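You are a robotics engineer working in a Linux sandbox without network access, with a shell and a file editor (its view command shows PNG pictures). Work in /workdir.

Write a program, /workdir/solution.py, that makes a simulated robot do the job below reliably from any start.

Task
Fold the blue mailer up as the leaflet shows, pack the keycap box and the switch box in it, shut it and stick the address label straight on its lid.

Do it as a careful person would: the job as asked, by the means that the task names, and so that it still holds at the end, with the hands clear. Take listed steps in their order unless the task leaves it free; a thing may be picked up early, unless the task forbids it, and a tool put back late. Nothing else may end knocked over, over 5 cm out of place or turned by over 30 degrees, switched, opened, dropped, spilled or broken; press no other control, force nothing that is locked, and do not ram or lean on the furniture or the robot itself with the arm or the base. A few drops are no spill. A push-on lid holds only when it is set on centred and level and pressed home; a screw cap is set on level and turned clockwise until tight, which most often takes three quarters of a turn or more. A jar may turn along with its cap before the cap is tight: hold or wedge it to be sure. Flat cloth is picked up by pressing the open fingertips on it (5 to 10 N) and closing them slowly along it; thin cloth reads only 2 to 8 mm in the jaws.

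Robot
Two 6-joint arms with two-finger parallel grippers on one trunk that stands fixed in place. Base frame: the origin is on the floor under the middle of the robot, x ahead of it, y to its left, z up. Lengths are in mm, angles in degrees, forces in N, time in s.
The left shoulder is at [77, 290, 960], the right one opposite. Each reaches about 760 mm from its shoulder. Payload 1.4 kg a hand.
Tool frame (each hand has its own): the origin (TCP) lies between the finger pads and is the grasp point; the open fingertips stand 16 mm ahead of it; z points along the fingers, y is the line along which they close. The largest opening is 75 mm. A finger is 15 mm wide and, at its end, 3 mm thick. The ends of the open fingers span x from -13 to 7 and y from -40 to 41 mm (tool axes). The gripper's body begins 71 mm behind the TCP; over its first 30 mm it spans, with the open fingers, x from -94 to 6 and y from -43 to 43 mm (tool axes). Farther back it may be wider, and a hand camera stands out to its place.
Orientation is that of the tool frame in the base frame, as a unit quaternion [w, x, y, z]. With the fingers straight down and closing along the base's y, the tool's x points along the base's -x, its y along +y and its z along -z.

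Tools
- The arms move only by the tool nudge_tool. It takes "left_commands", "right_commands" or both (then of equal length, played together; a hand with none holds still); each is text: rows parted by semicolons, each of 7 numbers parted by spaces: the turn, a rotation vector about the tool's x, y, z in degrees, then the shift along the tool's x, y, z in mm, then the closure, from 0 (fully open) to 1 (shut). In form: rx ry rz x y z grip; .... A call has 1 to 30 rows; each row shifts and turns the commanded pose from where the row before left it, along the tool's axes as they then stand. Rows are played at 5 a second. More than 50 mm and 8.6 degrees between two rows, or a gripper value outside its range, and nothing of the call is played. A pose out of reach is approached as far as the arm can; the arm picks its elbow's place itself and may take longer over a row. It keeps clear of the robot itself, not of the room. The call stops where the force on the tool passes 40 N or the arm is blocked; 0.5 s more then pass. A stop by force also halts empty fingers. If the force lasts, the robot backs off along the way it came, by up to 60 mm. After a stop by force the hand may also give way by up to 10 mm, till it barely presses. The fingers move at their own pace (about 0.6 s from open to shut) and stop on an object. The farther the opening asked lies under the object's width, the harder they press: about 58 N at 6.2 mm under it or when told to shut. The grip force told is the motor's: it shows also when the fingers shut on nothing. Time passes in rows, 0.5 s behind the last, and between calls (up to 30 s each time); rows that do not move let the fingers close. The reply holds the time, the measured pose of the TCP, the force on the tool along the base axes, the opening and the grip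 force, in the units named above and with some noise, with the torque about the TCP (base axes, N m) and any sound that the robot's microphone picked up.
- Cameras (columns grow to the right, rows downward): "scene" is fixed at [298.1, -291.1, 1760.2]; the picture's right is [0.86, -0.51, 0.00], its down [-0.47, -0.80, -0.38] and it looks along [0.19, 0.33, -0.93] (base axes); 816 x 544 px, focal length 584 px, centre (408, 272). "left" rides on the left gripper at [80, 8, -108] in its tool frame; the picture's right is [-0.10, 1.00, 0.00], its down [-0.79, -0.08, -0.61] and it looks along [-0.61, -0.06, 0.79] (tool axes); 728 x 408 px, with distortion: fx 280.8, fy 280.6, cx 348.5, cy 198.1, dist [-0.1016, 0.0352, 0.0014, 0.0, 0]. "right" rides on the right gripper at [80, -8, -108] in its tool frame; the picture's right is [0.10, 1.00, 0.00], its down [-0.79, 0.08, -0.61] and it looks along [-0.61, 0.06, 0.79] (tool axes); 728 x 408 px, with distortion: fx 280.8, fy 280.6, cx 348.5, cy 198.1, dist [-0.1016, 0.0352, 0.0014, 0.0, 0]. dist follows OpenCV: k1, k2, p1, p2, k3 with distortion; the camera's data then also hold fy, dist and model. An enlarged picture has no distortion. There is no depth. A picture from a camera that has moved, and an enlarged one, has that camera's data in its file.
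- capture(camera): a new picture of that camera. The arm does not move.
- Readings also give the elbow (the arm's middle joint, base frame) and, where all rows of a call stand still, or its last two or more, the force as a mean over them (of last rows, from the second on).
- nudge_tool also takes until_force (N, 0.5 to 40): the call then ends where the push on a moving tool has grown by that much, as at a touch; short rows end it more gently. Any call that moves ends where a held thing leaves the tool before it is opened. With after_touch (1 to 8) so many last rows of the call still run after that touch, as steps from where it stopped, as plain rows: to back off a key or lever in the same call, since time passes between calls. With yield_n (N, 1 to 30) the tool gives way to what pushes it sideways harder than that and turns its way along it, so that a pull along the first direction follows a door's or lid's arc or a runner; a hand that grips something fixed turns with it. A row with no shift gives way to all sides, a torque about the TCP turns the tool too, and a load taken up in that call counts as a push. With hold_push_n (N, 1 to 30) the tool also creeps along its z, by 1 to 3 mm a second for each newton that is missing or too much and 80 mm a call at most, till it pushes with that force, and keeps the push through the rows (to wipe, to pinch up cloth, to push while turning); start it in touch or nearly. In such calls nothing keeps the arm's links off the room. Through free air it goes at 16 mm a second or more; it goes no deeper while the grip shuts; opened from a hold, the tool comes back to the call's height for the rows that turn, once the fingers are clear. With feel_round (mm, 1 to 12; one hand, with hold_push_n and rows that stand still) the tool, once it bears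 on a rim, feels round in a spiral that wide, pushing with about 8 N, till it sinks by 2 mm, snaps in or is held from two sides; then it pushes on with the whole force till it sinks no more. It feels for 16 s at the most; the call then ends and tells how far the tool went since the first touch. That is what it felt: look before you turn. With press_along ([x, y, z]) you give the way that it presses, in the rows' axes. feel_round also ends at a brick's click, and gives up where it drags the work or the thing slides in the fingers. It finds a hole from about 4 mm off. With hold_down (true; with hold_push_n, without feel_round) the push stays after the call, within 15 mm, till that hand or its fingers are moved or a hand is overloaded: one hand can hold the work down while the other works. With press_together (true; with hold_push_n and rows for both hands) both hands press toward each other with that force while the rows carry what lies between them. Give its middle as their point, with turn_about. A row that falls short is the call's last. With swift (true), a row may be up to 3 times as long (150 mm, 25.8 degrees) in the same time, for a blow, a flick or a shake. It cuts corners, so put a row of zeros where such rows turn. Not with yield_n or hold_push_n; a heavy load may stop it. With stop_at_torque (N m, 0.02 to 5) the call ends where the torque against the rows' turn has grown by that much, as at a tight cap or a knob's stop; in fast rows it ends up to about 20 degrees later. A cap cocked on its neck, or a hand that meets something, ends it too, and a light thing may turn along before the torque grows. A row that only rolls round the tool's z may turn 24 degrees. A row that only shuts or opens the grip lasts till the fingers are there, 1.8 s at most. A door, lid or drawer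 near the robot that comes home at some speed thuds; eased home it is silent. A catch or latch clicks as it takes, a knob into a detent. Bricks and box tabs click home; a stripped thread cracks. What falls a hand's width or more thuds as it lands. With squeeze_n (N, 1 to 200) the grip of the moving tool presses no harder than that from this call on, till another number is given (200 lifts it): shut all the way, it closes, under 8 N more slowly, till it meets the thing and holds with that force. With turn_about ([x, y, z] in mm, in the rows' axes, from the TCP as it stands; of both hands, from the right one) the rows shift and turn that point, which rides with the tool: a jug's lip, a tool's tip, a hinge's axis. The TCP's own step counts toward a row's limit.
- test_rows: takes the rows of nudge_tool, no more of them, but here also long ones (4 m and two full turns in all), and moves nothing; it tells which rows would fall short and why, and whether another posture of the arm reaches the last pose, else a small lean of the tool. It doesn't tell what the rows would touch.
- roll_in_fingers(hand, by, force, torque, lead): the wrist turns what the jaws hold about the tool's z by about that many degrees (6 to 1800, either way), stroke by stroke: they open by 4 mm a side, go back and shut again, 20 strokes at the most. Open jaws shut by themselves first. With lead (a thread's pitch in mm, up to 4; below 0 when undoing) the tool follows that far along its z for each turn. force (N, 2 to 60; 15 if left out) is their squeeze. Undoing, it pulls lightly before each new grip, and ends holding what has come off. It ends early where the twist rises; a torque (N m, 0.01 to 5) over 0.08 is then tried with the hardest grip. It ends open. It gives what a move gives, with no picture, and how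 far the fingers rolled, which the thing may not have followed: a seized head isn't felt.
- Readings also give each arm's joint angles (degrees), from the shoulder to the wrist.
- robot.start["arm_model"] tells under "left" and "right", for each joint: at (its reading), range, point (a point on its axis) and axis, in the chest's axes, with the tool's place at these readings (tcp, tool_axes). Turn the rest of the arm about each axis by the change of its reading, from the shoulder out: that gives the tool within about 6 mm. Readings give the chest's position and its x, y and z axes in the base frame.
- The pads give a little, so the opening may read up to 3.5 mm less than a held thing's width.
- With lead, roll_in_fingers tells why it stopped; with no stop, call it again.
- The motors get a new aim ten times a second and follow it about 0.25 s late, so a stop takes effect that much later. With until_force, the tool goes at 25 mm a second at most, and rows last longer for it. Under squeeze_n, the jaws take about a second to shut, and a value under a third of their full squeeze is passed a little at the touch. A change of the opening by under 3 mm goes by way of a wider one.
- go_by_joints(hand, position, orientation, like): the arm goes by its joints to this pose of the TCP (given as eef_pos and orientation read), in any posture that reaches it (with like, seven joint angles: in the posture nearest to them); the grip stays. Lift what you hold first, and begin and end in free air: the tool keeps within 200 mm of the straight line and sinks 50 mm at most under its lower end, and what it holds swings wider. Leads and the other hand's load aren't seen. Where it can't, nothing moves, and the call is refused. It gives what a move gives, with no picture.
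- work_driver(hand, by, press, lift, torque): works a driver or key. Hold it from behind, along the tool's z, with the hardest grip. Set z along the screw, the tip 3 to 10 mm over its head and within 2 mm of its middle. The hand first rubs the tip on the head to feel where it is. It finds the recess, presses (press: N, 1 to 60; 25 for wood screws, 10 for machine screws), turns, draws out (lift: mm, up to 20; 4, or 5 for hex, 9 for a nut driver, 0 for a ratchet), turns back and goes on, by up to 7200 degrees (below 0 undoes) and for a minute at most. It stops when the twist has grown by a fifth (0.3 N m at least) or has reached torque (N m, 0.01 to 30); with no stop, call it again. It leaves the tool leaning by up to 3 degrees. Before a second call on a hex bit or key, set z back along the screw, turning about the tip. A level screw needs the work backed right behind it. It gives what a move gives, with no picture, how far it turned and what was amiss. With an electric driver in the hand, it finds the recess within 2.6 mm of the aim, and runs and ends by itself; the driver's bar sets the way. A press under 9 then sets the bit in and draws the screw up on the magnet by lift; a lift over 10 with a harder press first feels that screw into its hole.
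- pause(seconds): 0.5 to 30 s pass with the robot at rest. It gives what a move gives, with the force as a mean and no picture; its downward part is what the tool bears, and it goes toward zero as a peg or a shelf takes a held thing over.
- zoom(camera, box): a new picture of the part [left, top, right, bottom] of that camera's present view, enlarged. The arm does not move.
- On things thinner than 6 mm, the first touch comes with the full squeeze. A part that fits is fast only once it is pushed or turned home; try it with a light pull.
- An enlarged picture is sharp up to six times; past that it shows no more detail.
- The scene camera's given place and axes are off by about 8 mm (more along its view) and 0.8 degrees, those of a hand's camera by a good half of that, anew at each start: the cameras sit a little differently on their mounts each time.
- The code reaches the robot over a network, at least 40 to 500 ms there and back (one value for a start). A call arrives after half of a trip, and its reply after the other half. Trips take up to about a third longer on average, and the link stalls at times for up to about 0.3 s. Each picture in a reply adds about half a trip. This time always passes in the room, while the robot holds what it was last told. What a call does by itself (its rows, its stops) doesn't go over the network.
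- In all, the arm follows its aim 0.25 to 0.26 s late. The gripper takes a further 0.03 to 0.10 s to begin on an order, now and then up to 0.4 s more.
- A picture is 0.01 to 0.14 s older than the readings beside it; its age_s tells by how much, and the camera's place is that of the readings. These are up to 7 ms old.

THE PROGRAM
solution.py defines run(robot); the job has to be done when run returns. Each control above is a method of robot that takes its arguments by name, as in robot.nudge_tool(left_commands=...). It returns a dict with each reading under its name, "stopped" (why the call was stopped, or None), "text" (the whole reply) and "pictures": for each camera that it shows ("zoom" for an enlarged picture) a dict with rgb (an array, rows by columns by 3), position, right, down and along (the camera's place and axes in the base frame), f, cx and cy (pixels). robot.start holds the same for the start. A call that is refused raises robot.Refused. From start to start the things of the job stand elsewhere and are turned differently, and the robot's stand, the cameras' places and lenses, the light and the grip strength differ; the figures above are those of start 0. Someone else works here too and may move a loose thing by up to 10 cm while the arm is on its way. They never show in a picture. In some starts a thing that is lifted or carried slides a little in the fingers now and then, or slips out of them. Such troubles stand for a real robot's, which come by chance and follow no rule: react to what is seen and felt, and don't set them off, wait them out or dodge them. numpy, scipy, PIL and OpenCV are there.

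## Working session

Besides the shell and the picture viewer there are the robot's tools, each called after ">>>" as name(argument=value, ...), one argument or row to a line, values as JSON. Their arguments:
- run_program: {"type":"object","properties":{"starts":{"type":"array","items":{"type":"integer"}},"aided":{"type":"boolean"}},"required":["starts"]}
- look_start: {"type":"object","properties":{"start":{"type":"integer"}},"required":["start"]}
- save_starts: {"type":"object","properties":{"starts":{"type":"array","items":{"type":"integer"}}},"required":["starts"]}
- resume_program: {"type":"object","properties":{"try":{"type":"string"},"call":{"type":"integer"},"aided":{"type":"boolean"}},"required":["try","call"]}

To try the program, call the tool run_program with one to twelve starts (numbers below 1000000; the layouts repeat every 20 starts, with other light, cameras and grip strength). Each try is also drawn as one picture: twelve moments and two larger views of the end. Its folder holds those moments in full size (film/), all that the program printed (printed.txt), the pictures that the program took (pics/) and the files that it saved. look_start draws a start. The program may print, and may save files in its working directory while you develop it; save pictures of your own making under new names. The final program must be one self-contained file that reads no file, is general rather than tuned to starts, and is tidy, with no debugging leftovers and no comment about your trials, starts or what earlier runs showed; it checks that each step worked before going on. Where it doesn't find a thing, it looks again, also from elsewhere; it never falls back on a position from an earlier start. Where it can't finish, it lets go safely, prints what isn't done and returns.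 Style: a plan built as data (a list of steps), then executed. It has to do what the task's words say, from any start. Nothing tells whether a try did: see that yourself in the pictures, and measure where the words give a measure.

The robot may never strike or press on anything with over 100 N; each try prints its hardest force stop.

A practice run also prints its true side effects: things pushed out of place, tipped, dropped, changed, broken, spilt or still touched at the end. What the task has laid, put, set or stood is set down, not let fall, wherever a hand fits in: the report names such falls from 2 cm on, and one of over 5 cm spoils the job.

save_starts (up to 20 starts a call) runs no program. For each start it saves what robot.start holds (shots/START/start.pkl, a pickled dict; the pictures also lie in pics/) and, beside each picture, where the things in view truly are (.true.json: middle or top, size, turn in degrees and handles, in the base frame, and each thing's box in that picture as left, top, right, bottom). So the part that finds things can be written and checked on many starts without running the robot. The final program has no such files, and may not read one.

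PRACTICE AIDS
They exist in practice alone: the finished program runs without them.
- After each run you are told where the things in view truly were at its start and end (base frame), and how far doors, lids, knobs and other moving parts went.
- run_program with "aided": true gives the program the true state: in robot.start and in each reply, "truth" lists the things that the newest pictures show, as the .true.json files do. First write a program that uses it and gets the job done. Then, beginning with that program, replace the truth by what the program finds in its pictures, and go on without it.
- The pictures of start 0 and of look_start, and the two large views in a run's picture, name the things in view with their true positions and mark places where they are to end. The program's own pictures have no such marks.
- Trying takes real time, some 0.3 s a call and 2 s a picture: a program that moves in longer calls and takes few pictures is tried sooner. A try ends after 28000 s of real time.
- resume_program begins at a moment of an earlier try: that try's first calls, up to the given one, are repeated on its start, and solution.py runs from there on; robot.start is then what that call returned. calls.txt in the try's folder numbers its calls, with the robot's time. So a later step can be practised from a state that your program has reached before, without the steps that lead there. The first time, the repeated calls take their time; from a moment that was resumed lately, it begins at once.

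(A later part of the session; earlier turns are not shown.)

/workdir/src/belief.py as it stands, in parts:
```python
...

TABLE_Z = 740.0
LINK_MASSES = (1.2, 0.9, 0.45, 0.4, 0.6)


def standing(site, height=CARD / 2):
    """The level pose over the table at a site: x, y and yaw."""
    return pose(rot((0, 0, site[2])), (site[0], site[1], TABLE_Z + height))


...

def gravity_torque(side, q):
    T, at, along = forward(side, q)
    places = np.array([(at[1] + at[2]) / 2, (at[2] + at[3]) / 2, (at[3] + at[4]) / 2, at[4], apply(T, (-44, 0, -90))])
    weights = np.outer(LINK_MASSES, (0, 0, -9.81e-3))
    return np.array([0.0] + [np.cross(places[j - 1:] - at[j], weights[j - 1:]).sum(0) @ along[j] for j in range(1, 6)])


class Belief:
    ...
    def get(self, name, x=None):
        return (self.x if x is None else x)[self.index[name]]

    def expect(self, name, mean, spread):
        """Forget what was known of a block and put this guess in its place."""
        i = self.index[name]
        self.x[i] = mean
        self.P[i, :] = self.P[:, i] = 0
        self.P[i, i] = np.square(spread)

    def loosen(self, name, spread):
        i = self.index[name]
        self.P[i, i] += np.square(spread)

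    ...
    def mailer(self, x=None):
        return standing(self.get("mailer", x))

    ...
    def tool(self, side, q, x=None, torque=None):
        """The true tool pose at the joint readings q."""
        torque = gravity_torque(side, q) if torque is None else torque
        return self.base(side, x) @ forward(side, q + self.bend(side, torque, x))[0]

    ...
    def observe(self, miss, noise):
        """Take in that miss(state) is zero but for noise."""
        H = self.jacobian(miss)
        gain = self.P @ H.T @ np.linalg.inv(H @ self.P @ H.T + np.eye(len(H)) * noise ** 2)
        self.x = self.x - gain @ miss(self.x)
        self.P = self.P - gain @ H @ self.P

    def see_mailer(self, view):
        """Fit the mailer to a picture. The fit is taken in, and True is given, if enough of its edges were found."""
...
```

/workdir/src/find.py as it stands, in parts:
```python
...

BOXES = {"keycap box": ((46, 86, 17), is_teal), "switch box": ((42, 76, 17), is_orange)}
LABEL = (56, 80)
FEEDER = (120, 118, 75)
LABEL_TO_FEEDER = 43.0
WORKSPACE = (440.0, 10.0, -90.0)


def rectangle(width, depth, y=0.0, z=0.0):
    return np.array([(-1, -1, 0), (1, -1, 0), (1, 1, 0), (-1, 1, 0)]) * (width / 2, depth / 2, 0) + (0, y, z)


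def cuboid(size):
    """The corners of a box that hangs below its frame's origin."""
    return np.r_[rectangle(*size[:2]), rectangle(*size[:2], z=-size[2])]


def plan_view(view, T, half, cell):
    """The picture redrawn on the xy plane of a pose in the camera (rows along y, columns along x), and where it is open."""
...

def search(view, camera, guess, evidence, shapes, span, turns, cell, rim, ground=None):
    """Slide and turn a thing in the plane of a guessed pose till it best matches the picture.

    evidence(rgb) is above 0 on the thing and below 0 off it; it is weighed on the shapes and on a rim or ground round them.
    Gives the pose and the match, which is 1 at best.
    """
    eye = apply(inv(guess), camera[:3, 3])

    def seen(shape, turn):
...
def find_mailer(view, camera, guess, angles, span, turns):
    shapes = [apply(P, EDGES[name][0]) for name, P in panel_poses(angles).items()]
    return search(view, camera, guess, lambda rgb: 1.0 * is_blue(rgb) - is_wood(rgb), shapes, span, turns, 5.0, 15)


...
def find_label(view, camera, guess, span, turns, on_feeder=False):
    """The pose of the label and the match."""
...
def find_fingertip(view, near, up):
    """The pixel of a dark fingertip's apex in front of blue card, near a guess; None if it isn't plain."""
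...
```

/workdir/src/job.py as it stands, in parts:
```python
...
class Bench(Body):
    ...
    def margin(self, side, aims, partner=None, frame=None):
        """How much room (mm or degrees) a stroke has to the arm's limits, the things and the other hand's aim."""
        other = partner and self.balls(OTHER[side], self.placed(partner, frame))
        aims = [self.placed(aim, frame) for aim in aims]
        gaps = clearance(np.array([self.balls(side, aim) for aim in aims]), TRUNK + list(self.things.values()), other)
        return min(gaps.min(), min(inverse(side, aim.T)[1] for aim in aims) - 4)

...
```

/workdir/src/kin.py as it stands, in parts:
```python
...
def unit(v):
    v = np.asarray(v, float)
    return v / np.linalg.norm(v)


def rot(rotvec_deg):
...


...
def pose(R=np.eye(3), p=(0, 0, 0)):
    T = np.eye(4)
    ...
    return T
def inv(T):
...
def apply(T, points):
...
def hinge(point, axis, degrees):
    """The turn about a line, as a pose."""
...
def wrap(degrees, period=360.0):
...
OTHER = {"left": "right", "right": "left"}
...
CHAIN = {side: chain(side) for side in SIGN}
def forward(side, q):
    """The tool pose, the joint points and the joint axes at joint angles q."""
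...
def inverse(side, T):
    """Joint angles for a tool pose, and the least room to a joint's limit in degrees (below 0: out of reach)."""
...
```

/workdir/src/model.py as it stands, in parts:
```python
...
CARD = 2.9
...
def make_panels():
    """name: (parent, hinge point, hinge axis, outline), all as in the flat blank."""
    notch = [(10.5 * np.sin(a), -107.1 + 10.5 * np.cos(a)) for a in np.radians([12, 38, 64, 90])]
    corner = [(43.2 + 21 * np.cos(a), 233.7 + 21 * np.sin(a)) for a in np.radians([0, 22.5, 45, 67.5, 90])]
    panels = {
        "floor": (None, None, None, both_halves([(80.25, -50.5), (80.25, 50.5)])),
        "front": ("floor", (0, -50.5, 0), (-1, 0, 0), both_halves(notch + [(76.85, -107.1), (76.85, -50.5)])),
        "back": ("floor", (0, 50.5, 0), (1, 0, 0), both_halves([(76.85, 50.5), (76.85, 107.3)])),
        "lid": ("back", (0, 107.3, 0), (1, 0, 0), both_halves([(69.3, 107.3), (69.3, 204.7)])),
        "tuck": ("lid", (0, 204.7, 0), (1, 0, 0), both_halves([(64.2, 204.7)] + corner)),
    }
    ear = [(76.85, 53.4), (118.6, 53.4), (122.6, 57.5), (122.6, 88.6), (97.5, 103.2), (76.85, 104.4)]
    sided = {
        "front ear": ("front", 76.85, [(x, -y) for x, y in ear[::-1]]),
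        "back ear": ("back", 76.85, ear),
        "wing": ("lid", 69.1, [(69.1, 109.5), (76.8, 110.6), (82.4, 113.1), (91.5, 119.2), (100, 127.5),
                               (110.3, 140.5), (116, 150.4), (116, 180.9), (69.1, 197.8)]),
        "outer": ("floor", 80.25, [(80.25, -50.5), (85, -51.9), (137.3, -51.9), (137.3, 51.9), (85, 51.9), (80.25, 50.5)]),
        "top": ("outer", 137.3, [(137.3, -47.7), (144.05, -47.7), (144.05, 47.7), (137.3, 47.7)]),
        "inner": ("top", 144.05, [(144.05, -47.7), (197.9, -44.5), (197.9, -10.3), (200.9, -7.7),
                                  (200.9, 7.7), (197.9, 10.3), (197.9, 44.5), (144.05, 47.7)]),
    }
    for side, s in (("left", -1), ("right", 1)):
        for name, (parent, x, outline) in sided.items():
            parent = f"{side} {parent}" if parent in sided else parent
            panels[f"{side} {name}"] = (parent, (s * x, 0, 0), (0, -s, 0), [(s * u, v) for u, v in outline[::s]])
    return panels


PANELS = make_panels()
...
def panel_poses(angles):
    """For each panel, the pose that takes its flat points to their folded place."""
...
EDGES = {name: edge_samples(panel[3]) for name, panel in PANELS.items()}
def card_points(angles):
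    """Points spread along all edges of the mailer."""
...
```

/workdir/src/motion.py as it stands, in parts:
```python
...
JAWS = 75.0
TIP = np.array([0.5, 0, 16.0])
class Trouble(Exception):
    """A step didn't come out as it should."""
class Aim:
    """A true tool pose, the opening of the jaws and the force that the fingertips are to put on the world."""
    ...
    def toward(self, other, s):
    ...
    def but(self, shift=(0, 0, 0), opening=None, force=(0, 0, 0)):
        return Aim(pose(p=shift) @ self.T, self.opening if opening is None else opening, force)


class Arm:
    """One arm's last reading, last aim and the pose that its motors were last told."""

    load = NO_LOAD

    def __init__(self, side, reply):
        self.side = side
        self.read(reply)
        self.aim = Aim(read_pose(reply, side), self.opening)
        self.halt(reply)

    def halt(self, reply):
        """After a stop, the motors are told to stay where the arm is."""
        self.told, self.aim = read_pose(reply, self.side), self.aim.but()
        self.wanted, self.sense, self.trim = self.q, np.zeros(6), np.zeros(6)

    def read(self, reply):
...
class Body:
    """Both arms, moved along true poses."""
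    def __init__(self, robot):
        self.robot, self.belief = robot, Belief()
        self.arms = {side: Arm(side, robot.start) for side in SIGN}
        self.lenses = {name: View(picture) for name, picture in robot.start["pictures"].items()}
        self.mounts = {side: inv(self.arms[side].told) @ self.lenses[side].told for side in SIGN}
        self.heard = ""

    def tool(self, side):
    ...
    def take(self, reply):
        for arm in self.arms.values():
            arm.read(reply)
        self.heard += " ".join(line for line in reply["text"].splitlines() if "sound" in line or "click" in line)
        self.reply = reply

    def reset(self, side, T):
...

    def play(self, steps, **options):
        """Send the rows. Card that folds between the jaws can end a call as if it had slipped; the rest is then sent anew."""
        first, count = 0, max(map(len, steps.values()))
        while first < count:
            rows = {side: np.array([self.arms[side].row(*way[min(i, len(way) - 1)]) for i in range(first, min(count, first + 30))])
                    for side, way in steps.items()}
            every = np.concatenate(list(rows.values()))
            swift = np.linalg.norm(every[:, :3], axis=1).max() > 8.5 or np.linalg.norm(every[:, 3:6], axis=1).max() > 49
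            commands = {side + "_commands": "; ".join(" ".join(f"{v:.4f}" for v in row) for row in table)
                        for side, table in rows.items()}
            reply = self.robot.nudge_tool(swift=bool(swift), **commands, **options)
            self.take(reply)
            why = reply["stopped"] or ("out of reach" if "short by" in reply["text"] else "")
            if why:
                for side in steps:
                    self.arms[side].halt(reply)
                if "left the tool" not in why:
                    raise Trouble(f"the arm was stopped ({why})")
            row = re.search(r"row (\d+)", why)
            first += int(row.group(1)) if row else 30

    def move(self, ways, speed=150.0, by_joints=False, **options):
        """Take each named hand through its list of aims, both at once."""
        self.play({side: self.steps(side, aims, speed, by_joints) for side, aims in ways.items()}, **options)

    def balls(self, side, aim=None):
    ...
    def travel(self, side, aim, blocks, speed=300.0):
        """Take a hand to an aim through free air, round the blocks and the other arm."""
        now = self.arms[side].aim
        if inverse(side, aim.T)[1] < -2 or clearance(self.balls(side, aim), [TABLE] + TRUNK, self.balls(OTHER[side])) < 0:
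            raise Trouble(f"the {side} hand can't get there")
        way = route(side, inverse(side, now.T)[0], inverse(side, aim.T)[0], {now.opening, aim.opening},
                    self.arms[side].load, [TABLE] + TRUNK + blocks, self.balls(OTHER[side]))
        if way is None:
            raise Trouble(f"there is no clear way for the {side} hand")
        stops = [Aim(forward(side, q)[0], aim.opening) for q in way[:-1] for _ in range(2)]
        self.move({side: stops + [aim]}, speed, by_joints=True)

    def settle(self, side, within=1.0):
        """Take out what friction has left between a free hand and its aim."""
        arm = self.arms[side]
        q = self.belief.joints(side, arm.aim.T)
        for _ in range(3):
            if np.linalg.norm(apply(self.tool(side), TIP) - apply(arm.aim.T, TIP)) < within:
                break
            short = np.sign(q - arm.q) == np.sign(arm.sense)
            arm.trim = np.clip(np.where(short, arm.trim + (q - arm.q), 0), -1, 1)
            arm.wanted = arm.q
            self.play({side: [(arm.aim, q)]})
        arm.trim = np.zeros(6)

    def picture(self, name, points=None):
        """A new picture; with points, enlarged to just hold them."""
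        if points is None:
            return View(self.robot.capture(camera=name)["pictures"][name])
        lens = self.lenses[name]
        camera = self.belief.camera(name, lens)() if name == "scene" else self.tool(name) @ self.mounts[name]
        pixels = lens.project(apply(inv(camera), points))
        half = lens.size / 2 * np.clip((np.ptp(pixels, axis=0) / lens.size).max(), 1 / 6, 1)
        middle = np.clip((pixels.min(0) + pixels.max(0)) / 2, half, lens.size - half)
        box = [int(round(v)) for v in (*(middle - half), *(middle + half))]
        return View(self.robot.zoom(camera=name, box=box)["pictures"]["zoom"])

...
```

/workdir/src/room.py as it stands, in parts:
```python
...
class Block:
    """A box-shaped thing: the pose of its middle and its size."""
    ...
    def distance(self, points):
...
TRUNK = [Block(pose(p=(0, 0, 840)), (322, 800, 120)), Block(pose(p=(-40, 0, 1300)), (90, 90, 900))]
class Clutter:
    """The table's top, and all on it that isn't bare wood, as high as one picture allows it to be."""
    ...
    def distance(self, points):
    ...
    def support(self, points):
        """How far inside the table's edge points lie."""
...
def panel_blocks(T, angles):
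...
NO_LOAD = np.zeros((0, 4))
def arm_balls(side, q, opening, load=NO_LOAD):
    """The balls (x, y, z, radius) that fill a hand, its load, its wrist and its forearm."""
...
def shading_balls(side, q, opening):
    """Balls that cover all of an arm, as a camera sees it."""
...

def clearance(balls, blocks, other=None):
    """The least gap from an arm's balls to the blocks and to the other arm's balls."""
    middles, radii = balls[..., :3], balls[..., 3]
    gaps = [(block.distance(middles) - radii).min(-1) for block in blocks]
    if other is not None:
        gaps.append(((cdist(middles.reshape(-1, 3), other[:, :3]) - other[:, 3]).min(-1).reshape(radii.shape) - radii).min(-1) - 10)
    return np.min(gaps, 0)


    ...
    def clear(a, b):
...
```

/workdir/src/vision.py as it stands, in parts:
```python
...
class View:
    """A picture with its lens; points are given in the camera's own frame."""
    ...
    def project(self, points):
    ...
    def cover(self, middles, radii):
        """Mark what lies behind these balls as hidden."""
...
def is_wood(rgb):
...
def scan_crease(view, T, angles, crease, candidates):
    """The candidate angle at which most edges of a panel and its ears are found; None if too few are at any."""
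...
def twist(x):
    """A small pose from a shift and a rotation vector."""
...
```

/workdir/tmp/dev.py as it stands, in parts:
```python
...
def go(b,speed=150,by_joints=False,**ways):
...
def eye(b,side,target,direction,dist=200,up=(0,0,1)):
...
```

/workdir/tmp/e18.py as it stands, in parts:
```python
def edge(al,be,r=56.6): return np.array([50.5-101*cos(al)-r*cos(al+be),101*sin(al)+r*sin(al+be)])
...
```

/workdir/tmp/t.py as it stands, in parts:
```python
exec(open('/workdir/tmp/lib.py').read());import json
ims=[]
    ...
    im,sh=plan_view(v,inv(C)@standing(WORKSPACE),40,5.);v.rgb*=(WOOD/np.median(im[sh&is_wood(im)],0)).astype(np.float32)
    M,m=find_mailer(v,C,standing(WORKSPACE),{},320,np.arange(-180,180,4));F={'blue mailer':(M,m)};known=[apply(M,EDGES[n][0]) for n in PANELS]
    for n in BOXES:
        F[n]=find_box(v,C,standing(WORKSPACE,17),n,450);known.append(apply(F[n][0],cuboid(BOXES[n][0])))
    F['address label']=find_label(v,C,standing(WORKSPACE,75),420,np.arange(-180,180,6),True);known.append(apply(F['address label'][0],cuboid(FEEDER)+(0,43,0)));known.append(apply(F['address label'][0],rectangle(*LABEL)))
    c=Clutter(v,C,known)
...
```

View /workdir/tmp/a.png

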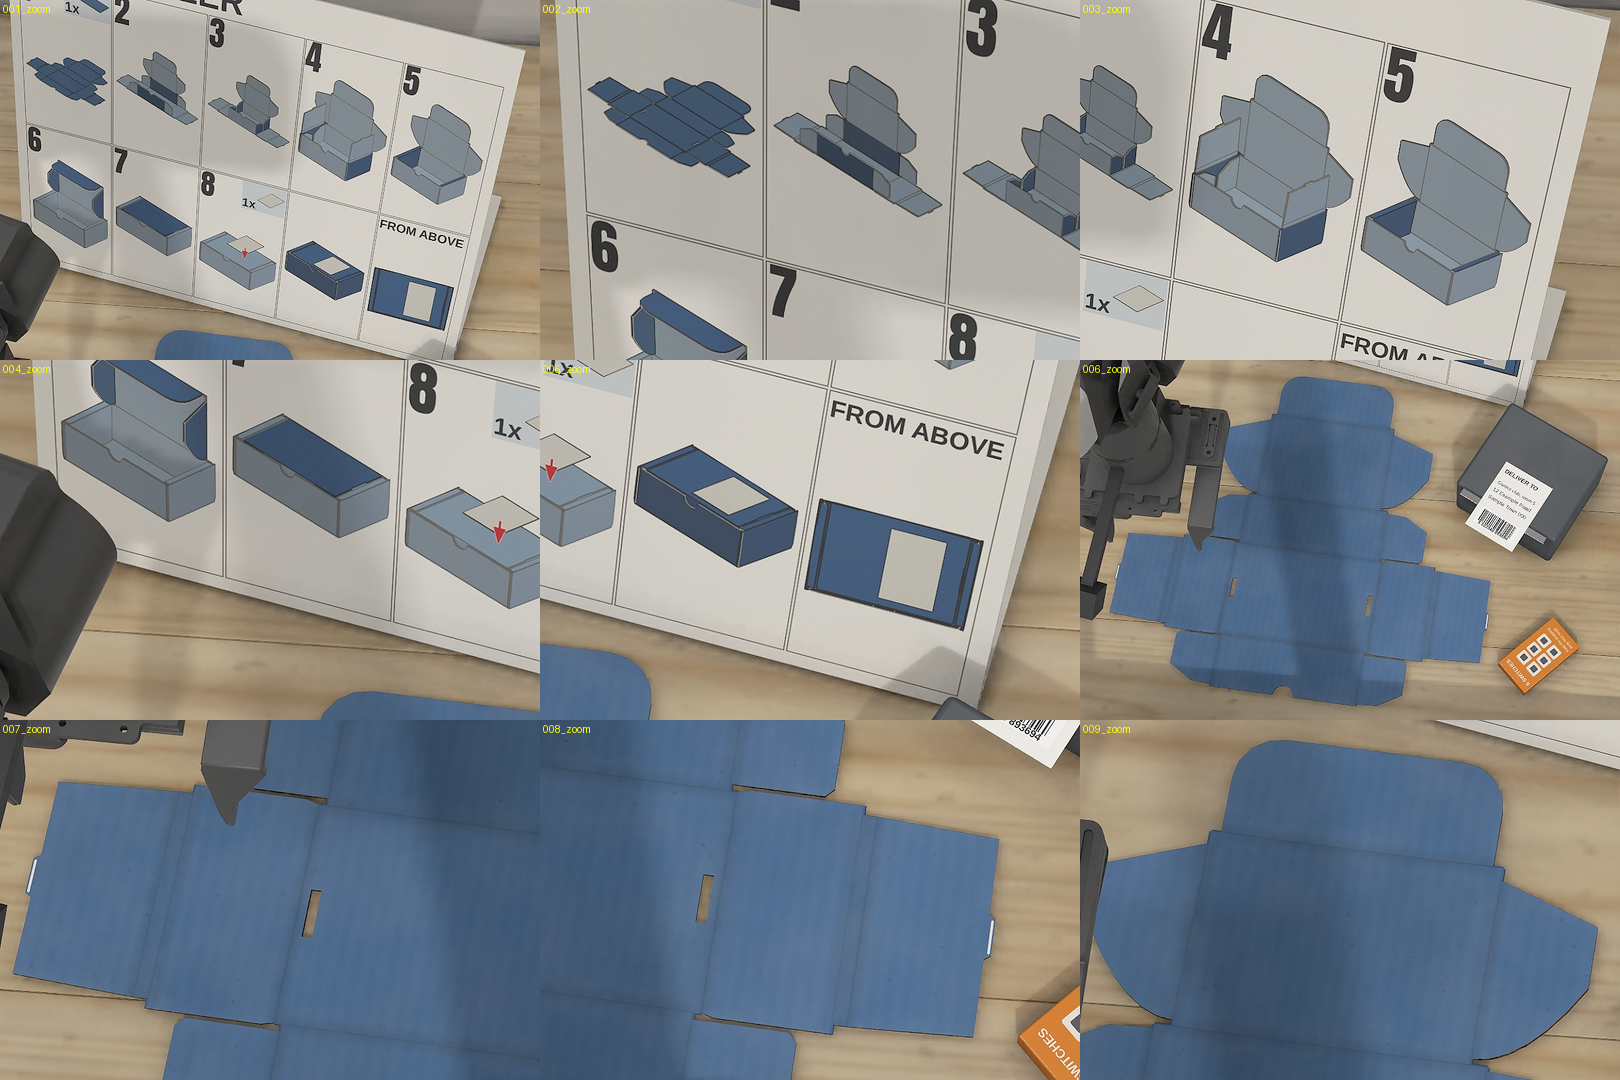

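```bash
cd /workdir; cp -r src tmp/src_mid; python3 - <<'E'
s=open('src/motion.py').read()
i=s.index('    def picture(self, name, points=None):')
s=s[:i]+'''    def picture(self, name, points=None, margin=0.0):
        """A new picture in which the arms are marked; with points, enlarged to hold them and a margin."""
        if points is None:
            picture = self.robot.capture(camera=name)["pictures"][name]
        else:
            lens = self.lenses[name]
            camera = self.camera(lens) if name == "scene" else self.tool(name) @ self.mounts[name]
            points = np.concatenate([np.add(points, shift) for shift in np.r_[np.eye(3), -np.eye(3)] * margin])
            pixels = lens.project(apply(inv(camera), points))
            half = lens.size / 2 * np.clip((np.ptp(pixels, axis=0) / lens.size).max(), 1 / 6, 1)
            middle = np.clip((pixels.min(0) + pixels.max(0)) / 2, half, lens.size - half)
            box = [int(round(v)) for v in (*(middle - half), *(middle + half))]
            picture = self.robot.zoom(camera=name, box=box)["pictures"]["zoom"]
        view = View(name, picture, None if name == "scene" else self.arms[name].q, self.gains[name])
        for side, arm in self.arms.items():
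            balls = shading_balls(side, inverse(side, self.tool(side))[0], arm.opening)
            view.cover(apply(inv(self.camera(view)), balls[:, :3]), balls[:, 3])
        return view

    def camera(self, view):
        return self.belief.camera(view)()

    def see_fingertips(self, side):
        """Learn how the hand's camera sits from where it sees the open fingertips, with the blank behind them."""
        arm, mount = self.arms[side], self.mounts[side]
        frame = [(x, y, z) for x, z in ((20, 25), (-5, -15)) for y in (-58, 58)]
        view = self.picture(side, apply(self.tool(side), frame))
        tips = np.array([(5.6, s * (arm.opening / 2 + 1.0), 15.7) for s in (-1, 1)])
        guesses, behind = (view.project(apply(inv(mount), tips - (0, 0, back))) for back in (0, 20))
        found = [find_fingertip(view, guess, unit(guess - root)) for guess, root in zip(guesses, behind)]
        if any(tip is None for tip in found):
            return False
        self.belief.observe(lambda x: (view.project(apply(inv(mount @ twist(self.belief.get(side + " mount", x))), tips))
                                       - found).ravel(), 0.15 * view.focal[0] / 150)
        return True

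    def wait(self, seconds):
        self.take(self.robot.pause(seconds=seconds))
'''
s=s.replace('''        return Aim(pose(p=shift) @ self.T, self.opening if opening is None else opening, force)
''','''        return Aim(pose(p=shift) @ self.T, self.opening if opening is None else opening, force)

    def back(self, distance):
        return Aim(self.T @ pose(p=(0, 0, -distance)), self.opening)

    def placed(self, frame):
        return Aim(frame @ self.T, self.opening, frame[:3, :3] @ self.force)
''')
s=s.replace('''    """One arm's last reading, last aim and the pose that its motors were last told."""

    load = NO_LOAD

    def __init__(self, side, reply):
        self.side = side
''','''    """One arm: its last reading and aim, the pose that its motors were told, its load and the frame it works in."""

    def __init__(self, side, reply):
        self.side, self.load, self.frame = side, NO_LOAD, np.eye(4)
''')
s=s.replace('''{name: View(picture) for name, picture in robot.start["pictures"].items()}
''','''{name: View(name, picture) for name, picture in robot.start["pictures"].items()}
        self.gains = {name: white_balance(lens) for name, lens in self.lenses.items()}
''')
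s=s.replace('''    def move(self, ways, speed=150.0, by_joints=False, **options):
        """Take each named hand through its list of aims, both at once."""
        self.play({side: self.steps(side, aims, speed, by_joints) for side, aims in ways.items()}, **options)
''','''    def move(self, side, aims, speed, by_joints=False):
        self.play(side, self.steps(side, aims, speed, by_joints))
''')
a=s.index('    def play(self, steps');b=s.index('    def move(self')
s=s[:a]+'''    def play(self, side, steps, **options):
        """Send the rows. Card that folds between the jaws can end a call as if it had slipped; the rest is then sent anew."""
        arm = self.arms[side]
        while steps:
            rows = np.array([arm.row(*step) for step in steps[:30]])
            swift = np.linalg.norm(rows[:, :3], axis=1).max() > 8.5 or np.linalg.norm(rows[:, 3:6], axis=1).max() > 49
            text = "; ".join(" ".join(f"{v:.4f}" for v in row) for row in rows)
            reply = self.robot.nudge_tool(swift=bool(swift), **{side + "_commands": text}, **options)
            self.take(reply)
            why = reply["stopped"] or ("out of reach" if "short by" in reply["text"] else "")
            if why:
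                arm.halt(reply)
                if "left the tool" not in why:
                    arm.aim = Aim(self.tool(side), arm.aim.opening)
                    raise Trouble(f"the {side} arm was stopped ({why})")
            row = re.search(r"row (\\d+)", why)
            steps = steps[int(row.group(1)) if row else 30:]

'''+s[b:]
s=s.replace('self.move({side: stops + [aim]}, speed, by_joints=True)','self.move(side, stops + [aim], speed, by_joints=True)')
s=s.replace('self.play({side: [(arm.aim, q)]})','self.play(side, [(arm.aim, q)])')
s=s.replace('''        self.heard = ""
''','''        self.clicks = 0
''').replace('''        self.heard += " ".join(line for line in reply["text"].splitlines() if "sound" in line or "click" in line)
        self.reply = reply
''','''        self.clicks += "click" in reply["text"]
''')
open('src/motion.py','w').write(s)

s=open('src/find.py').read()
s=s.replace('''def search(view''','''def white_balance(view):
    """The gains that give the table its standard colour in a camera's pictures."""
    image, shown = plan_view(view, inv(view.told) @ standing(WORKSPACE), 55, 5.0)
    wood = image[shown & is_wood(image)]
    return WOOD / np.median(wood, 0) if len(wood) > 100 else np.ones(3)


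def search(view''')
s=s.replace('''WORKSPACE = (440.0, 10.0, -90.0)

''','''WORKSPACE = (440.0, 10.0, -90.0)
TABLE_Z = 740.0


def standing(site, height=CARD / 2):
    """The level pose over the table at a site: x, y and yaw."""
    return pose(rot((0, 0, site[2])), (site[0], site[1], TABLE_Z + height))


def site_of(T):
    return np.array([T[0, 3], T[1, 3], np.degrees(np.arctan2(T[1, 0], T[0, 0]))])

''')
open('src/find.py','w').write(s)
s=open('src/belief.py').read()
a=s.index('def standing');b=s.index('def gravity_torque')
s=(s[:a]+s[b:]).replace('TABLE_Z = 740.0\n','')
open('src/belief.py','w').write(s)
s=open('src/room.py').read()
s=s.replace('''def clearance(''','''def shaded(eye, points, balls):
    """Whether balls hide each point from an eye."""
    rays, middles = points - eye, balls[:, :3] - eye
    along = rays @ middles.T / np.linalg.norm(rays, axis=1, keepdims=True)
    return ((middles ** 2).sum(1) - along ** 2 < balls[:, 3] ** 2).any(1)


def clearance(''')
open('src/room.py','w').write(s)
E
grep -rh "click\|thud" runs/06*/log.txt | head -5; grep -h "left the tool" runs/0[4-7]*/log.txt | head -3; cut -c1-200 runs/043_start10/log.txt | tail -32; cut -c1-220 runs/068_start10/log.txt; cut -c1-220 runs/071_start10/log.txt
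```

```text
   ! 293 nudge_tool ['heard: click']
heard: click
   ! 344 nudge_tool ['heard: click']
heard: click
   ! 247 nudge_tool ['stopped in row 3 (left hand): the held thing left the tool; the commanded pose is now the measured one']
   ! 232 nudge_tool ['stopped in row 9 (left hand): the held thing left the tool; the commanded pose is now the measured one']
   ! 230 nudge_tool ['stopped in row 19 (left hand): the held thing left the tool; the commanded pose is now the measured one']
cmp 84 t 147.5 pre [319.9  91.6 -89.2] [316.0, 91.0, 742.0] -89.0 0 
hpeek 89 t 156.3 (0, 60.3, 34.7, 0.1) w 0.1 [320.0, 90.0, 742.0] -89.0 0 tuck=5
cmp 92 t 160.8 0 [324.5  92.1 -89.1] [318.0, 90.0, 742.0] -89.0 0 tuck=4/5
hpeek 97 t 169.6 (1, 68.2, 49.6, 16.4) w 16.4 [325.0, 88.0, 741.0] -89.0 0 tuck=16
cmp 100 t 174.4 1 [329.8  90.5 -89.2] [324.0, 88.0, 742.0] -89.0 0 tuck=60/16
hpeek 105 t 182.4 (2, 62.1, 46.4, 46.1) w 46.1 [321.0, 85.0, 742.0] -89.0 0 RW=1 tuck=56
cmp 108 t 187.3 2 [326.   87.  -88.7] [320.0, 84.0, 742.0] -89.0 0 tuck=28/28
hpeek 113 t 195.6 (3, 60.7, 42.2, 37.1) w 37.1 [322.0, 82.0, 742.0] -89.0 0 RW=1 tuck=78
cmp 116 t 200.2 3 [323.8  83.9 -88.3] [318.0, 81.0, 742.0] -88.0 0 tuck=45/41
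hpeek 121 t 209.2 (4, 50.5, 10.6, 2.8) w 2.8 [325.0, 81.0, 742.0] -89.0 0 LW=1 RW=1 tuck=139
hpeek 123 t 212.5  w 2.8 [325.0, 81.0, 742.0] -89.0 0 LW=1 RW=1 tuck=139
cmp 126 t 218.1 done [331.   83.4 -88.3] [325.0, 81.0, 742.0] -89.0 0 tuck=86/81
CHECKPOINT t call 126 t 218.1
cmp 131 t 228.4 dragged [343.8  90.4 -89.5] [339.0, 89.0, 742.0] -89.0 0 tuck=85/nan
CHECKPOINT d2 call 131 t 228.4
cmp 133 t 231.0 pre [343.8  90.5 -89.5] [339.0, 89.0, 742.0] -89.0 0 tuck=85/nan
hpeek 138 t 239.3 (0, 63.8, 41.3, 15.8) w 15.8 [337.0, 88.0, 742.0] -89.0 0 front=8
cmp 141 t 243.4 0 [345.8  91.9 -89.7] [342.0, 91.0, 742.0] -90.0 0 front=58/8 tuck=85/nan
hpeek 146 t 251.8 (1, 67.5, 40.9, 15.2) w 15.2 [344.0, 90.0, 742.0] -89.0 0 front=15
cmp 149 t 255.8 1 [345.3  86.9 -87.2] [346.0, 92.0, 742.0] -90.0 0 front=45/14 tuck=85/nan
hpeek 154 t 264.3 (2, 62.5, 50.3, 50.3) w 50.3 [350.0, 91.0, 741.0] -90.0 0 front=48
cmp 157 t 268.6 2 [351.7  89.1 -88.7] [350.0, 91.0, 742.0] -90.0 0 front=33/21 tuck=85/nan
hpeek 162 t 276.6 (3, 60.3, 51.2, 51.1) w 51.1 [355.0, 90.0, 741.0] -90.0 0 front=58
cmp 165 t 280.6 3 [358.5  92.3 -90.1] [354.0, 91.0, 742.0] -90.0 0 front=29/29 tuck=85/nan
hpeek 170 t 288.3 (4, 56.6, 43.8, 43.5) w 43.5 [357.0, 89.0, 741.0] -90.0 0 front=77
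cmp 173 t 292.3 4 [362.6  92.1 -90.5] [358.0, 90.0, 742.0] -90.0 0 front=40/40 tuck=85/nan
hpeek 178 t 300.6 (5, 58.8, 21.1, 2.4) w 2.4 [354.0, 88.0, 741.0] -91.0 0 front=128
hpeek 180 t 309.0  w 3.1 [354.0, 88.0, 741.0] -91.0 0 front=128
cmp 183 t 313.6 done [358.1  90.5 -91.4] [354.0, 88.0, 742.0] -91.0 0 front=78/75 tuck=85/nan
CHECKPOINT f call 183 t 313.6
site [410.  180.  -97.5] 18
cmp 317 t 582.8  [420.4 182.2 -96.6] [417.0, 184.0, 741.0] -97.0 0 front=82/82 back=92/91 lid=2/nan tuck=7/nan LFE=90/90 LBE=90/nan LO=90/90 LT=80/81 LI=100/100 RFE=57/57 RBE=90/80
hpeek 320 t 588.3 half w 46.4 [417.0, 184.0, 741.0] -97.0 0 back=91 front=82 LBE=90 LFE=90 LI=100 LO=90 LT=81 RBE=80 RFE=57 RI=1 RT=1
   right  aim [102.  -56.8  22.8] is [102.1 -56.9  22. ] lag [-0.2  0.5 -0.1 -0.  -0.4 -0.4] F [ 3.6 -3.7  1.7] w 46.4
hpeek 322 t 591.1 round w 46.0 [417.0, 184.0, 741.0] -97.0 0 back=91 front=82 LBE=90 LFE=90 LI=100 LO=90 LT=81 LW=-1 RBE=80 RFE=131 RT=1
   right  aim [ 52.  -59.7  22.4] is [ 58.2 -53.4  19.3] lag [ 0.8  0.6 -0.4 -1.2 -0.6  0.4] F [ 7.  -1.3  1.7] w 46.0
hpeek 324 t 593.9 pinched w 18.6 [417.0, 184.0, 741.0] -97.0 0 back=91 front=82 LBE=90 LFE=90 LI=100 LO=90 LT=81 LW=-1 RBE=80 RFE=156 RT=1
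hpeek 326 t 596.3 off w 27.5 [418.0, 184.0, 741.0] -96.0 0 back=91 front=82 LBE=90 LFE=90 LI=100 LO=90 LT=81 LW=-1 RBE=80 RFE=87
CHECKPOINT e call 327 t 602.6
site [ 425.  165. -105.] 18
cmp 329 t 604.3  [ 432.9  165.  -105. ] [429.0, 164.0, 742.0] -105.0 0 front=82/82 back=92/91 lid=2/nan tuck=7/nan LFE=90/90 LBE=90/nan LO=90/90 LT=80/81 LI=100/100 RFE=92/nan RBE=90/80
hpeek 333 t 611.0 under w 0.0 [439.0, 161.0, 759.0] -106.0 10 back=91 front=82 LFE=90 LI=100 LO=90 LT=81 LW=-1 lid=1 RFE=87 RI=1 RT=1
hpeek 336 t 616.2 up w 0.0 [439.0, 161.0, 742.0] -105.0 0 back=89 front=82 LFE=90 LI=100 LO=90 LT=81 RBE=87 RFE=87 RI=6 RO=69 RT=7
CHECKPOINT u call 336 t 616.2
hpeek 338 t 623.5 low w 22.2 [440.0, 162.0, 741.0] -105.0 0 back=89 front=83 LFE=90 LI=100 LO=90 LT=81 RBE=90 RFE=90 RI=73 RO=90 RT=87
   right  aim [72.5 16.  21. ] is [68.8 11.2 25.5] lag [-0.4  0.9  0.7 -1.9  0.4 -0.4] F [ 6.5 -2.   3. ] w 22.2
peek 340 t 626.1 squeezed [441.0, 164.0, 741.0] -104.0 0 back=89 front=83 LFE=90 LI=100 LO=90 LT=81 RBE=90 RFE=90 RI=111 RO=90 RT=70
8.3
hpeek 343 t 628.9 (15, 3) w 9.1 [441.0, 164.0, 741.0] -104.0 0 back=89 front=83 LFE=90 LI=100 LO=90 LT=81 LW=-1 RBE=90 RFE=90 RI=110 RO=90 RT=70
   right  aim [76.5 16.  15. ] is [73.7 12.1 24.9] lag [-0.6  3.   1.4 -0.7 -1.5  0. ] F [ 1.6 -2.5  8.7] w 9.1
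   ! 344 nudge_tool ['heard: click']
hpeek 345 t 630.9 (10, 8) w 9.4 [441.0, 164.0, 741.0] -104.0 0 back=89 front=82 LFE=90 LI=100 LO=90 LT=81 LW=-1 RBE=90 RFE=90 RI=100 RO=90 RT=80
   right  aim [76.5 16.  10. ] is [73.5 11.3 21.9] lag [-0.7  5.   2.6  0.4 -4.   0.3] F [-0.7 -2.5 14.5] w 9.4
hpeek 347 t 633.2 (9, 13) w 9.5 [441.0, 164.0, 741.0] -104.0 0 back=89 front=82 LFE=90 LI=100 LO=90 LT=81 LW=-1 RBE=89 RFE=90 RI=98 RO=90 RT=82
   right  aim [76.5 16.   9. ] is [74.2 10.5  9. ] lag [-0.4  5.7  3.1  3.2 -5.5  0.1] F [ 0.1 -0.8 15. ] w 9.5
heard: click
CHECKPOINT sr call 347 t 633.2
cmp 383 t 0  [382.2 100.2 -92.1] [375.0, 99.0, 741.0] -92.0 0 front=82/82 back=91/nan tuck=7/nan LFE=90/89 LBE=90/nan LO=90/90 LT=80/79 LI=100/nan RFE=90/nan RBE=90/nan RO=91/nan RT=80/nan RI=100/nan
hpeek 389 t 706.6 at w 70.0 [375.0, 97.0, 741.0] -93.0 0 back=89 front=82 LFE=89 LI=100 LO=90 LT=79 LW=-1 RBE=89 RI=98 tuck=7
hpeek 392 t 710.6 up w 45.1 [375.0, 97.0, 741.0] -93.0 0 back=89 front=82 LFE=89 LI=100 LO=90 LT=79 LW=-1 RBE=89 tuck=7
hpeek 395 t 718.4 down w 45.1 [371.0, 94.0, 741.0] -97.0 0 back=89 front=82 LFE=89 LI=100 LO=90 LT=79 RBE=89 RI=98 RO=90 RT=81
   left  aim [-26.   1.   8.] is [-29.   -4.4   6.1] lag [ 0.1  1.9  0.7  0.8 -0.3 -0.3] F [ 2.  -1.4  6.3] w 45.1
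hpeek 397 t 721.2 out w 55.2 [370.0, 98.0, 741.0] -98.0 0 back=89 front=82 LFE=89 LI=100 LO=90 LT=80 LW=-1 RI=98 RT=81 tuck=7
{'name': 'keycap box', 'centre': [378.0, 128.0, 751.0], 'size': [46.0, 86.0, 17.0], 'yaw': -95.0, 'tilt': 0, 'foot_top_z': [743.0, 760.0]}
cmp 399 t 724.1  [376.3  98.8 -98.2] [370.0, 98.0, 741.0] -98.0 0 front=82/82 back=91/nan tuck=7/nan LFE=90/89 LBE=90/nan LO=90/90 LT=80/80 LI=100/nan RFE=90/nan RBE=90/nan RO=91/nan RT=80/nan RI=100/nan
CHECKPOINT k call 399 t 724.1
hpeek 404 t 734.9 grip w 2.1 [371.0, 98.0, 742.0] -98.0 0 back=89 front=82 LFE=89 LI=100 LO=90 LT=80 LW=-1 lid=2 RT=81 tuck=7
hpeek 408 t 742.7 half w 48.1 [371.0, 118.0, 742.0] -91.0 1 back=89 LI=100 LO=90 LT=80 lid=1 RBE=89 RO=90 RT=81 RW=16 tuck=7
hpeek 410 t 745.7 round w 48.1 [373.0, 121.0, 742.0] -90.0 1 back=89 LI=100 LO=90 LT=80 lid=1 RBE=89 RI=98 RO=90 RT=81 RW=127 tuck=7
hpeek 412 t 748.5 pinched w 21.7 [373.0, 121.0, 742.0] -90.0 1 back=89 LI=100 LT=80 lid=1 RBE=89 RI=98 RO=90 RT=81 RW=145 tuck=7
hpeek 416 t 756.3 half w 48.1 [366.0, 123.0, 742.0] -91.0 0 back=89 front=82 LT=80 LW=23 lid=-1 RBE=89 RFE=90 RI=98 RO=90 RT=81 RW=172 tuck=7
hpeek 418 t 759.2 round w 48.4 [371.0, 126.0, 742.0] -95.0 0 back=89 LI=100 LO=90 LT=80 LW=134 lid=-1 RBE=89 RI=98 RO=90 RT=81 RW=172 tuck=7
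hpeek 420 t 762.0 pinched w 22.1 [372.0, 126.0, 742.0] -94.0 0 back=89 LI=100 LO=90 LT=80 LW=154 lid=-1 RBE=89 RI=98 RO=90 RT=81 RW=172 tuck=7
hpeek 423 t 768.4 left wing w 36.2 [371.0, 125.0, 742.0] -93.0 0 back=89 LO=90 LT=80 LW=99 RBE=89 RI=98 RO=90 RT=81 RW=172 tuck=7
peek 424 t 768.4  [372.0, 125.0, 742.0] -93.0 0 back=89 LO=90 LT=80 LW=99 RBE=89 RI=98 RO=90 RT=81 RW=172 tuck=7
CHECKPOINT w call 424 t 768.4
peek 428 t 777.1 round [367.0, 125.0, 741.0] -93.0 0 back=91 front=82 LT=79 LW=99 lid=16 RBE=89 RFE=90 RI=98 RO=90 RT=81 RW=172 tuck=107
peek 430 t 779.1 pinch [367.0, 125.0, 742.0] -94.0 0 back=91 front=82 LT=79 LW=99 lid=16 RBE=89 RFE=90 RI=98 RO=90 RT=81 RW=172 tuck=116
hpeek 432 t 781.8 left wing w 35.3 [367.0, 125.0, 741.0] -92.0 0 back=91 LI=100 LT=79 LW=99 lid=15 RBE=89 RI=98 RO=90 RT=81 RW=116 tuck=116
peek 433 t 781.8  [367.0, 125.0, 741.0] -92.0 0 back=91 LI=100 LT=79 LW=99 lid=15 RBE=89 RI=98 RO=90 RT=81 RW=116 tuck=116
CHECKPOINT c call 433 t 781.8
peek 435 t 786.0 35 [367.0, 125.0, 741.0] -92.0 0 back=91 front=82 LI=100 LO=90 LT=79 LW=99 lid=31 RBE=89 RT=81 RW=109 tuck=116
peek 437 t 789.3 50 [378.0, 121.0, 741.0] -91.0 0 back=91 front=82 LFE=89 LI=100 LO=90 LT=79 LW=99 lid=48 RBE=89 RT=81 RW=109 tuck=116
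peek 439 t 792.0 60 [381.0, 121.0, 741.0] -91.0 0 back=91 front=82 LFE=89 LI=100 LO=90 LT=79 LW=99 lid=58 RT=81 RW=109 tuck=116
peek 441 t 795.0 70 [383.0, 121.0, 741.0] -91.0 0 back=91 front=82 LFE=89 LI=100 LO=90 LT=79 LW=99 lid=66 RT=81 RW=109 tuck=116
peek 443 t 801.3 open [383.0, 120.0, 741.0] -90.0 0 back=91 front=82 LFE=89 LI=100 LO=90 LT=79 LW=99 lid=64 RT=81 RW=103 tuck=98
peek 446 t 809.8 home [383.0, 120.0, 741.0] -90.0 0 back=91 front=82 LFE=90 LI=100 LO=90 LT=79 LW=99 lid=91 RT=81 RW=103 tuck=88

peek 450 t 818.6 free [382.0, 120.0, 741.0] -90.0 0 back=91 front=82 lid=91 RBE=89 RFE=90 RI=98 RO=90 RT=81 RW=103 tuck=88
CHECKPOINT s call 450 t 818.6
```

```bash
cd /workdir; echo "kin.py model.py vision.py find.py belief.py room.py motion.py strokes.py bench.py job.py" > src/ORDER
cat > src/strokes.py <<'E'


# ---------------------------------------------------------------- strokes, in the frame of the thing worked on
# They are written for the right hand and the mailer's right half; hand() mirrors them for the left ones.

WALL = 56.6
LID_TOP = 58.0


def sin(degrees):
    return np.sin(np.radians(degrees))


def cos(degrees):
    return np.cos(np.radians(degrees))


def mirrored(side, v):
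    return np.multiply(v, (-SIGN[side], 1, 1))


def hand(side, point, stance, opening=0.0, finger=0, force=(0, 0, 0)):
    """The aim that puts a fingertip (+1, -1, or 0 for the middle between them) on a point.

    stance: where the camera points (0 to the front, 90 outward), the tilt toward finger +1, the lean toward the camera.
    """
    azimuth, tilt, lean = stance
    camera, across, up = np.array([[sin(azimuth), -cos(azimuth), 0], [cos(azimuth), sin(azimuth), 0], [0, 0, 1]])
    tilted, closing = up * cos(tilt) + across * sin(tilt), across * cos(tilt) - up * sin(tilt)
    x, z = mirrored(side, [camera * cos(lean) - tilted * sin(lean), -tilted * cos(lean) - camera * sin(lean)])
    R = np.c_[x, np.cross(z, x), z]
    return Aim(pose(R, mirrored(side, point - closing * finger * opening / 2) - R @ TIP), opening, mirrored(side, force))


def on(panel, u, v, angles, off=0.0):
    """Where a point of the flat blank comes to lie; off is its distance from the panel's middle, toward the outer face."""
    return apply(panel_poses(angles)[panel], (u, v, -off))


def floor_press(side):
    return hand(side, (10, 5, 1.5), (90, 0, 0), 70)


def floor_pin(side):
    return hand(side, (25, 10, 1.5), (90, -20, 25))


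def flap_pin(side):
    return hand(side, (124, -15, 2.5), (0, 32, 25))


def nip(side, behind, tilt, span, opening, force):
    """One fingertip on the floor behind the front crease, the other a span ahead of it at the front wall's edge."""
    return hand(side, (25, behind - 50.5, 1.5), (90, tilt, 0), span, 1).but(opening=opening, force=(0, 0, -force))


def wall_grip(side, front, opening=0.0):
    return hand(side, on("front", 42, -80.5, {"front": front}), (90, front - 90, 30), opening)


def lid_grip(side, back, lid=0.0, opening=0.0):
    return hand(side, on("lid", 56, 160, {"back": back, "lid": lid}), (90, 90 - back - lid, 57), opening)


def side_grip(side, height, opening=0.0, force=0.0):
    return hand(side, (76.5, 16, height), (0, 0, 47), opening, 0, (0, 0, -force))


def lid_lifted(side):
    """The pose of the mailer that lifts the tuck flap's edge on one side."""
    return pose(p=(0, 0, 3)) @ hinge((0, -50.5, 0), (1, 0, 0), 7) @ side_lifted(side, 8)


def side_lifted(side, degrees=10.0):
    """The pose of the mailer that lifts the flap on one side."""
    return pose(p=(0, 0, 3)) @ hinge((80.25 * SIGN[side], 0, 0), (0, SIGN[side], 0), degrees)


def under_lid(side):
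    return [hand(side, (x, 219, z), (0, 52, 20)) for x, z in ((100, 45), (84, 12), (42, 12), (42, 24))]


def lid_sweep(side):
    return [hand(side, (42, 50.5 + 165 * cos(a), 165 * sin(a)), (0, 52, 20 + a / 10)) for a in (20, 40, 60, 80, 98)]


def back_push(side):
    return [lid_grip(side, back, lid).but(force=np.array([0, -sin(back), cos(back)]) * force)
            for back, lid, force in ((95, 3, 1.6), (115, 0, 1.6), (135, -3, 2), (155, -9, 3))]


def ear_sweep(side, wall, angle):
    """A fingertip's way round an ear's crease, from outside."""
    ear, way = f"right {wall} ear", []
    for turn in (-25, 0, 25, 50, 75, 100, 125, 158):
        share = max(turn, 0) / 158
        if wall == "back":
            v, angles, stance = 65, {wall: angle + 3 * (turn > 0) * max(cos(turn), -0.3)}, (0, 48 + 10 * share, 30 + 5 * share)
        else:
            v, angles, stance = -65, {wall: angle}, (0, 48 + 4 * share, 20 - 8 * share)
        point, inward = (on(ear, 109, v, {**angles, ear: turn}, off) for off in (4, 3))
        way.append(hand(side, point, stance, force=1.2 * (turn > 0) * (inward - point)))
    return [way[0].but(mirrored(side, (35, 0, 30)))] + way


def under_flap(side):
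    return [hand(side, apply(side_lifted("right"), (x, -5, z)), (0, 52, 20)) for x, z in ((222, -8), (215, -27), (178, -24), (178, -10))]


def flap_roll(side):
    """One fingertip leads the flap up, over the ears and down inside, while the other comes to back the outer wall."""
    way = []
    for outer, over, tilt, span in ((40, 0, 52, 0), (60, 0, 48, 0), (78, 0, 42, 0), (90, 0, 40, 10), (90, 25, 36, 30),
                                    (90, 50, 32, 42), (90, 75, 28, None), (90, 100, 24, None), (90, 125, 18, None),
                                    (90, 150, 10, None), (90, 170, 3, None)):
        top = min(0.7 * over, 90)
        point = on("right inner", 179, -8, {"right outer": outer, "right top": top, "right inner": over - top}, 2.5)
        span = (82.5 - point[0]) / cos(tilt) if span is None else span
        way.append(hand(side, point, (0, tilt, 15 + outer / 4), span, -1))
    return way + [side_grip(side, 21, 22).but(mirrored(side, (-4, 0, 0)))]


def wing_sweep(side):
    way = [hand(side, on("lid", u, 158, {"back": 90}, -ahead), (90, 0, 62), 48, -1)
           for u, ahead in ((102, -14), (102, 2), (97, 19), (85, 30), (70, 32), (56, 27), (48, 18))]
    return [way[0].but(mirrored(side, (35, 0, 10)))] + way


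def wing_grip(side, opening, lid=0.0):
    return hand(side, on("lid", 46, 158, {"back": 90, "lid": lid}, 2), (90, -lid, 62), opening, 1)


def tuck_sweep(side, lid):
    way = [hand(side, on("tuck", 15, 241.7, {"back": 90, "lid": lid, "tuck": tuck}, 2.5), (90, 10 - lid + tuck / 5, 25), 56, -1)
           for tuck in (-22, 15, 45, 75, 100, 113)]
    return [way[0].but((0, 0, 40))] + way


def on_lid(side, lid, tilt, opening, force=0.0):
    return hand(side, on("lid", 15, 167.7, {"back": 90, "lid": lid}, 1.5), (90, tilt, 25), opening, 1, (0, 0, -force))


def over_tuck(side, lid, tuck):
    """One fingertip on the lid and the other on the tuck flap, which they keep bent."""
    angles = {"tuck": tuck}
    return on_lid(side, lid, 90 - lid - tuck / 2, np.linalg.norm(on("tuck", 0, 241.7, angles, 1.5) - on("lid", 0, 167.7, angles, 1.5)))


def lid_closing(side):
    return ([over_tuck(side, lid, 120) for lid in (35, 50, 60, 70)]
            + [on_lid(side, *state) for state in ((71, -20, 45), (74, 0, 55), (90, 10, 70), (92, 10, 70, 6))])


def lid_press(side, x=0.0, y=2.0, opening=70.0):
    return hand(side, mirrored(side, (x, y, LID_TOP - 1)), (0, 0, 10), opening)


def box_grip(side, lean, opening=0.0):
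    return hand(side, (0, 2, 6), (0, 0, lean), opening)


def box_lowering(side, lean):
    place = hand(side, (26, 3, 8), (0, 0, lean))
    return [place.but((0, -8, 85)), place.but((0, -2, 50)), place.but((0, 0, 4)), place.but(force=(0, 0, -4))]


def label_grip(side, stance, y, z, opening=0.0):
    """The lower fingertip at a point under the label's middle line."""
    return hand(side, (0, y, z), stance, opening, -1)


def label_scoop(side, stance):
    return [label_grip(side, stance, *state) for state in ((-62, -14, 40), (-25, -14, 40), (-25, 2, 26))]


def label_pin(side):
    return hand(side, (5, 14, LID_TOP - 0.5), (110, 0, 40), 22)
E
cat > src/bench.py <<'E'


# ---------------------------------------------------------------- working at the table

SITES = np.mgrid[280:521:15, -120:241:15, -135:-44:7.5].reshape(3, -1).T


def parking(side, eye):
    """The tool's pose, out of the way, at which an arm hides least of the table from an eye."""
    spots = np.mgrid[200:701:25, -330:371:25, 750:751].reshape(3, -1).T
    weights = np.exp(-((spots[:, :2] - (400, 40)) ** 2).sum(1) / 250 ** 2)
    postures = [np.array([-swing, 0, 92, 78, 90, 0.0]) for swing in range(20, 91, 10)]
    hidden = [weights @ shaded(eye, spots, shading_balls(side, q, JAWS)) / weights.sum() - q[0] / 5000 for q in postures]
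    return forward(side, postures[np.argmin(hidden)])[0]


class Bench(Body):
    """The robot at its table: it looks at the mailer, and moves in a thing's frame, clear of what stands there."""

    def __init__(self, robot):
        super().__init__(robot)
        self.things = {}
        self.exits = {side: [] for side in SIGN}
        self.parking = {side: parking(side, self.lenses["scene"].told[:3, 3]) for side in SIGN}

    def angle(self, crease):
        return self.belief.get(crease)[0]

    def card(self):
        return apply(self.belief.mailer(), card_points(self.belief.angles()))

    def blocks(self):
        return list(self.things.values()) + panel_blocks(self.belief.mailer(), self.belief.angles())

    # Planning

    def margin(self, side, aims, frame, partner=None, ignore=None):
        """How much room (mm or degrees) a stroke has to the arm's limits, the things and the other hand's aim."""
        other = partner and self.balls(OTHER[side], partner.placed(frame))
        joints = [inverse(side, frame @ aim.T) for aim in aims]
        balls = np.array([arm_balls(side, q, aim.opening) for aim, (q, _) in zip(aims, joints)])
        blocks = TRUNK + [thing for name, thing in self.things.items() if name != ignore]
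        return min(clearance(balls, blocks, other).min(), min(room for _, room in joints) - 4)

    def best_site(self, now, gaps, enough=18.0):
        """The site at which the least of some gaps (functions of the site) is widest; a nearer site counts for more."""
        sites = np.r_[[now], SITES]
        costs = np.linalg.norm((sites - now) * (1, 1, 3), axis=1) / 30 + 2 * (np.arange(len(sites)) > 0)
        gaps, best, choice = list(gaps), -np.inf, None
        for i in np.argsort(costs):
            least = enough
            if least - costs[i] < best:
                break
            for k, gap in enumerate(gaps):
                least = min(least, gap(sites[i]))
                if least - costs[i] < best:
                    gaps.insert(0, gaps.pop(k))
                    break
            else:
                best, choice = least - costs[i], (sites[i], least)
        return choice

    def site_for(self, work):
        """Where the mailer should lie for some strokes, each given as a hand, its aims and the other hand's aim."""
        now, card = self.belief.get("mailer"), card_points(self.belief.angles())
        footprint = card[(card[:, 2] < 5) & (np.abs(card[:, 0]) < 100)]

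        def free(site):
            return min(thing.distance(apply(standing(site), card)).min() for thing in self.things.values())

        slack = 20 - min(free(now), 10)
        gaps = [free, lambda site: self.things["clutter"].support(apply(standing(site), footprint)).min() + 10]
        gaps += [lambda site, side=side, aim=aim, partner=partner: self.margin(side, [aim], standing(site), partner)
                 for side, aims, partner in work for aim in aims]
        gaps += [lambda site, share=share: free(now + share * (site - now)) + slack for share in (0.2, 0.4, 0.6, 0.8)]
        site, room = self.best_site(now, gaps)
        if room < -3:
            raise Trouble("there is no room on the table for this")
        return site

    # Moving

    def reach(self, side, aims, frame=None):
        """Take a hand to the first aim of a stroke; the other hand makes room if it is free."""
        self.leave(side)
        arm, other = self.arms[side], OTHER[side]
        arm.frame = self.belief.mailer() if frame is None else frame
        aims = [aim.placed(arm.frame) for aim in aims]
        if not self.exits[other] and clearance(np.array([self.balls(side, aim) for aim in aims]), [], self.balls(other)) < 30:
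            self.park(other)
        self.travel(side, aims[0], self.blocks())

    def approach(self, side, aims):
        """Reach a stroke's first aim and see from there where the mailer is."""
        self.reach(side, aims)
        self.look(side)
        self.arms[side].frame = self.belief.mailer()

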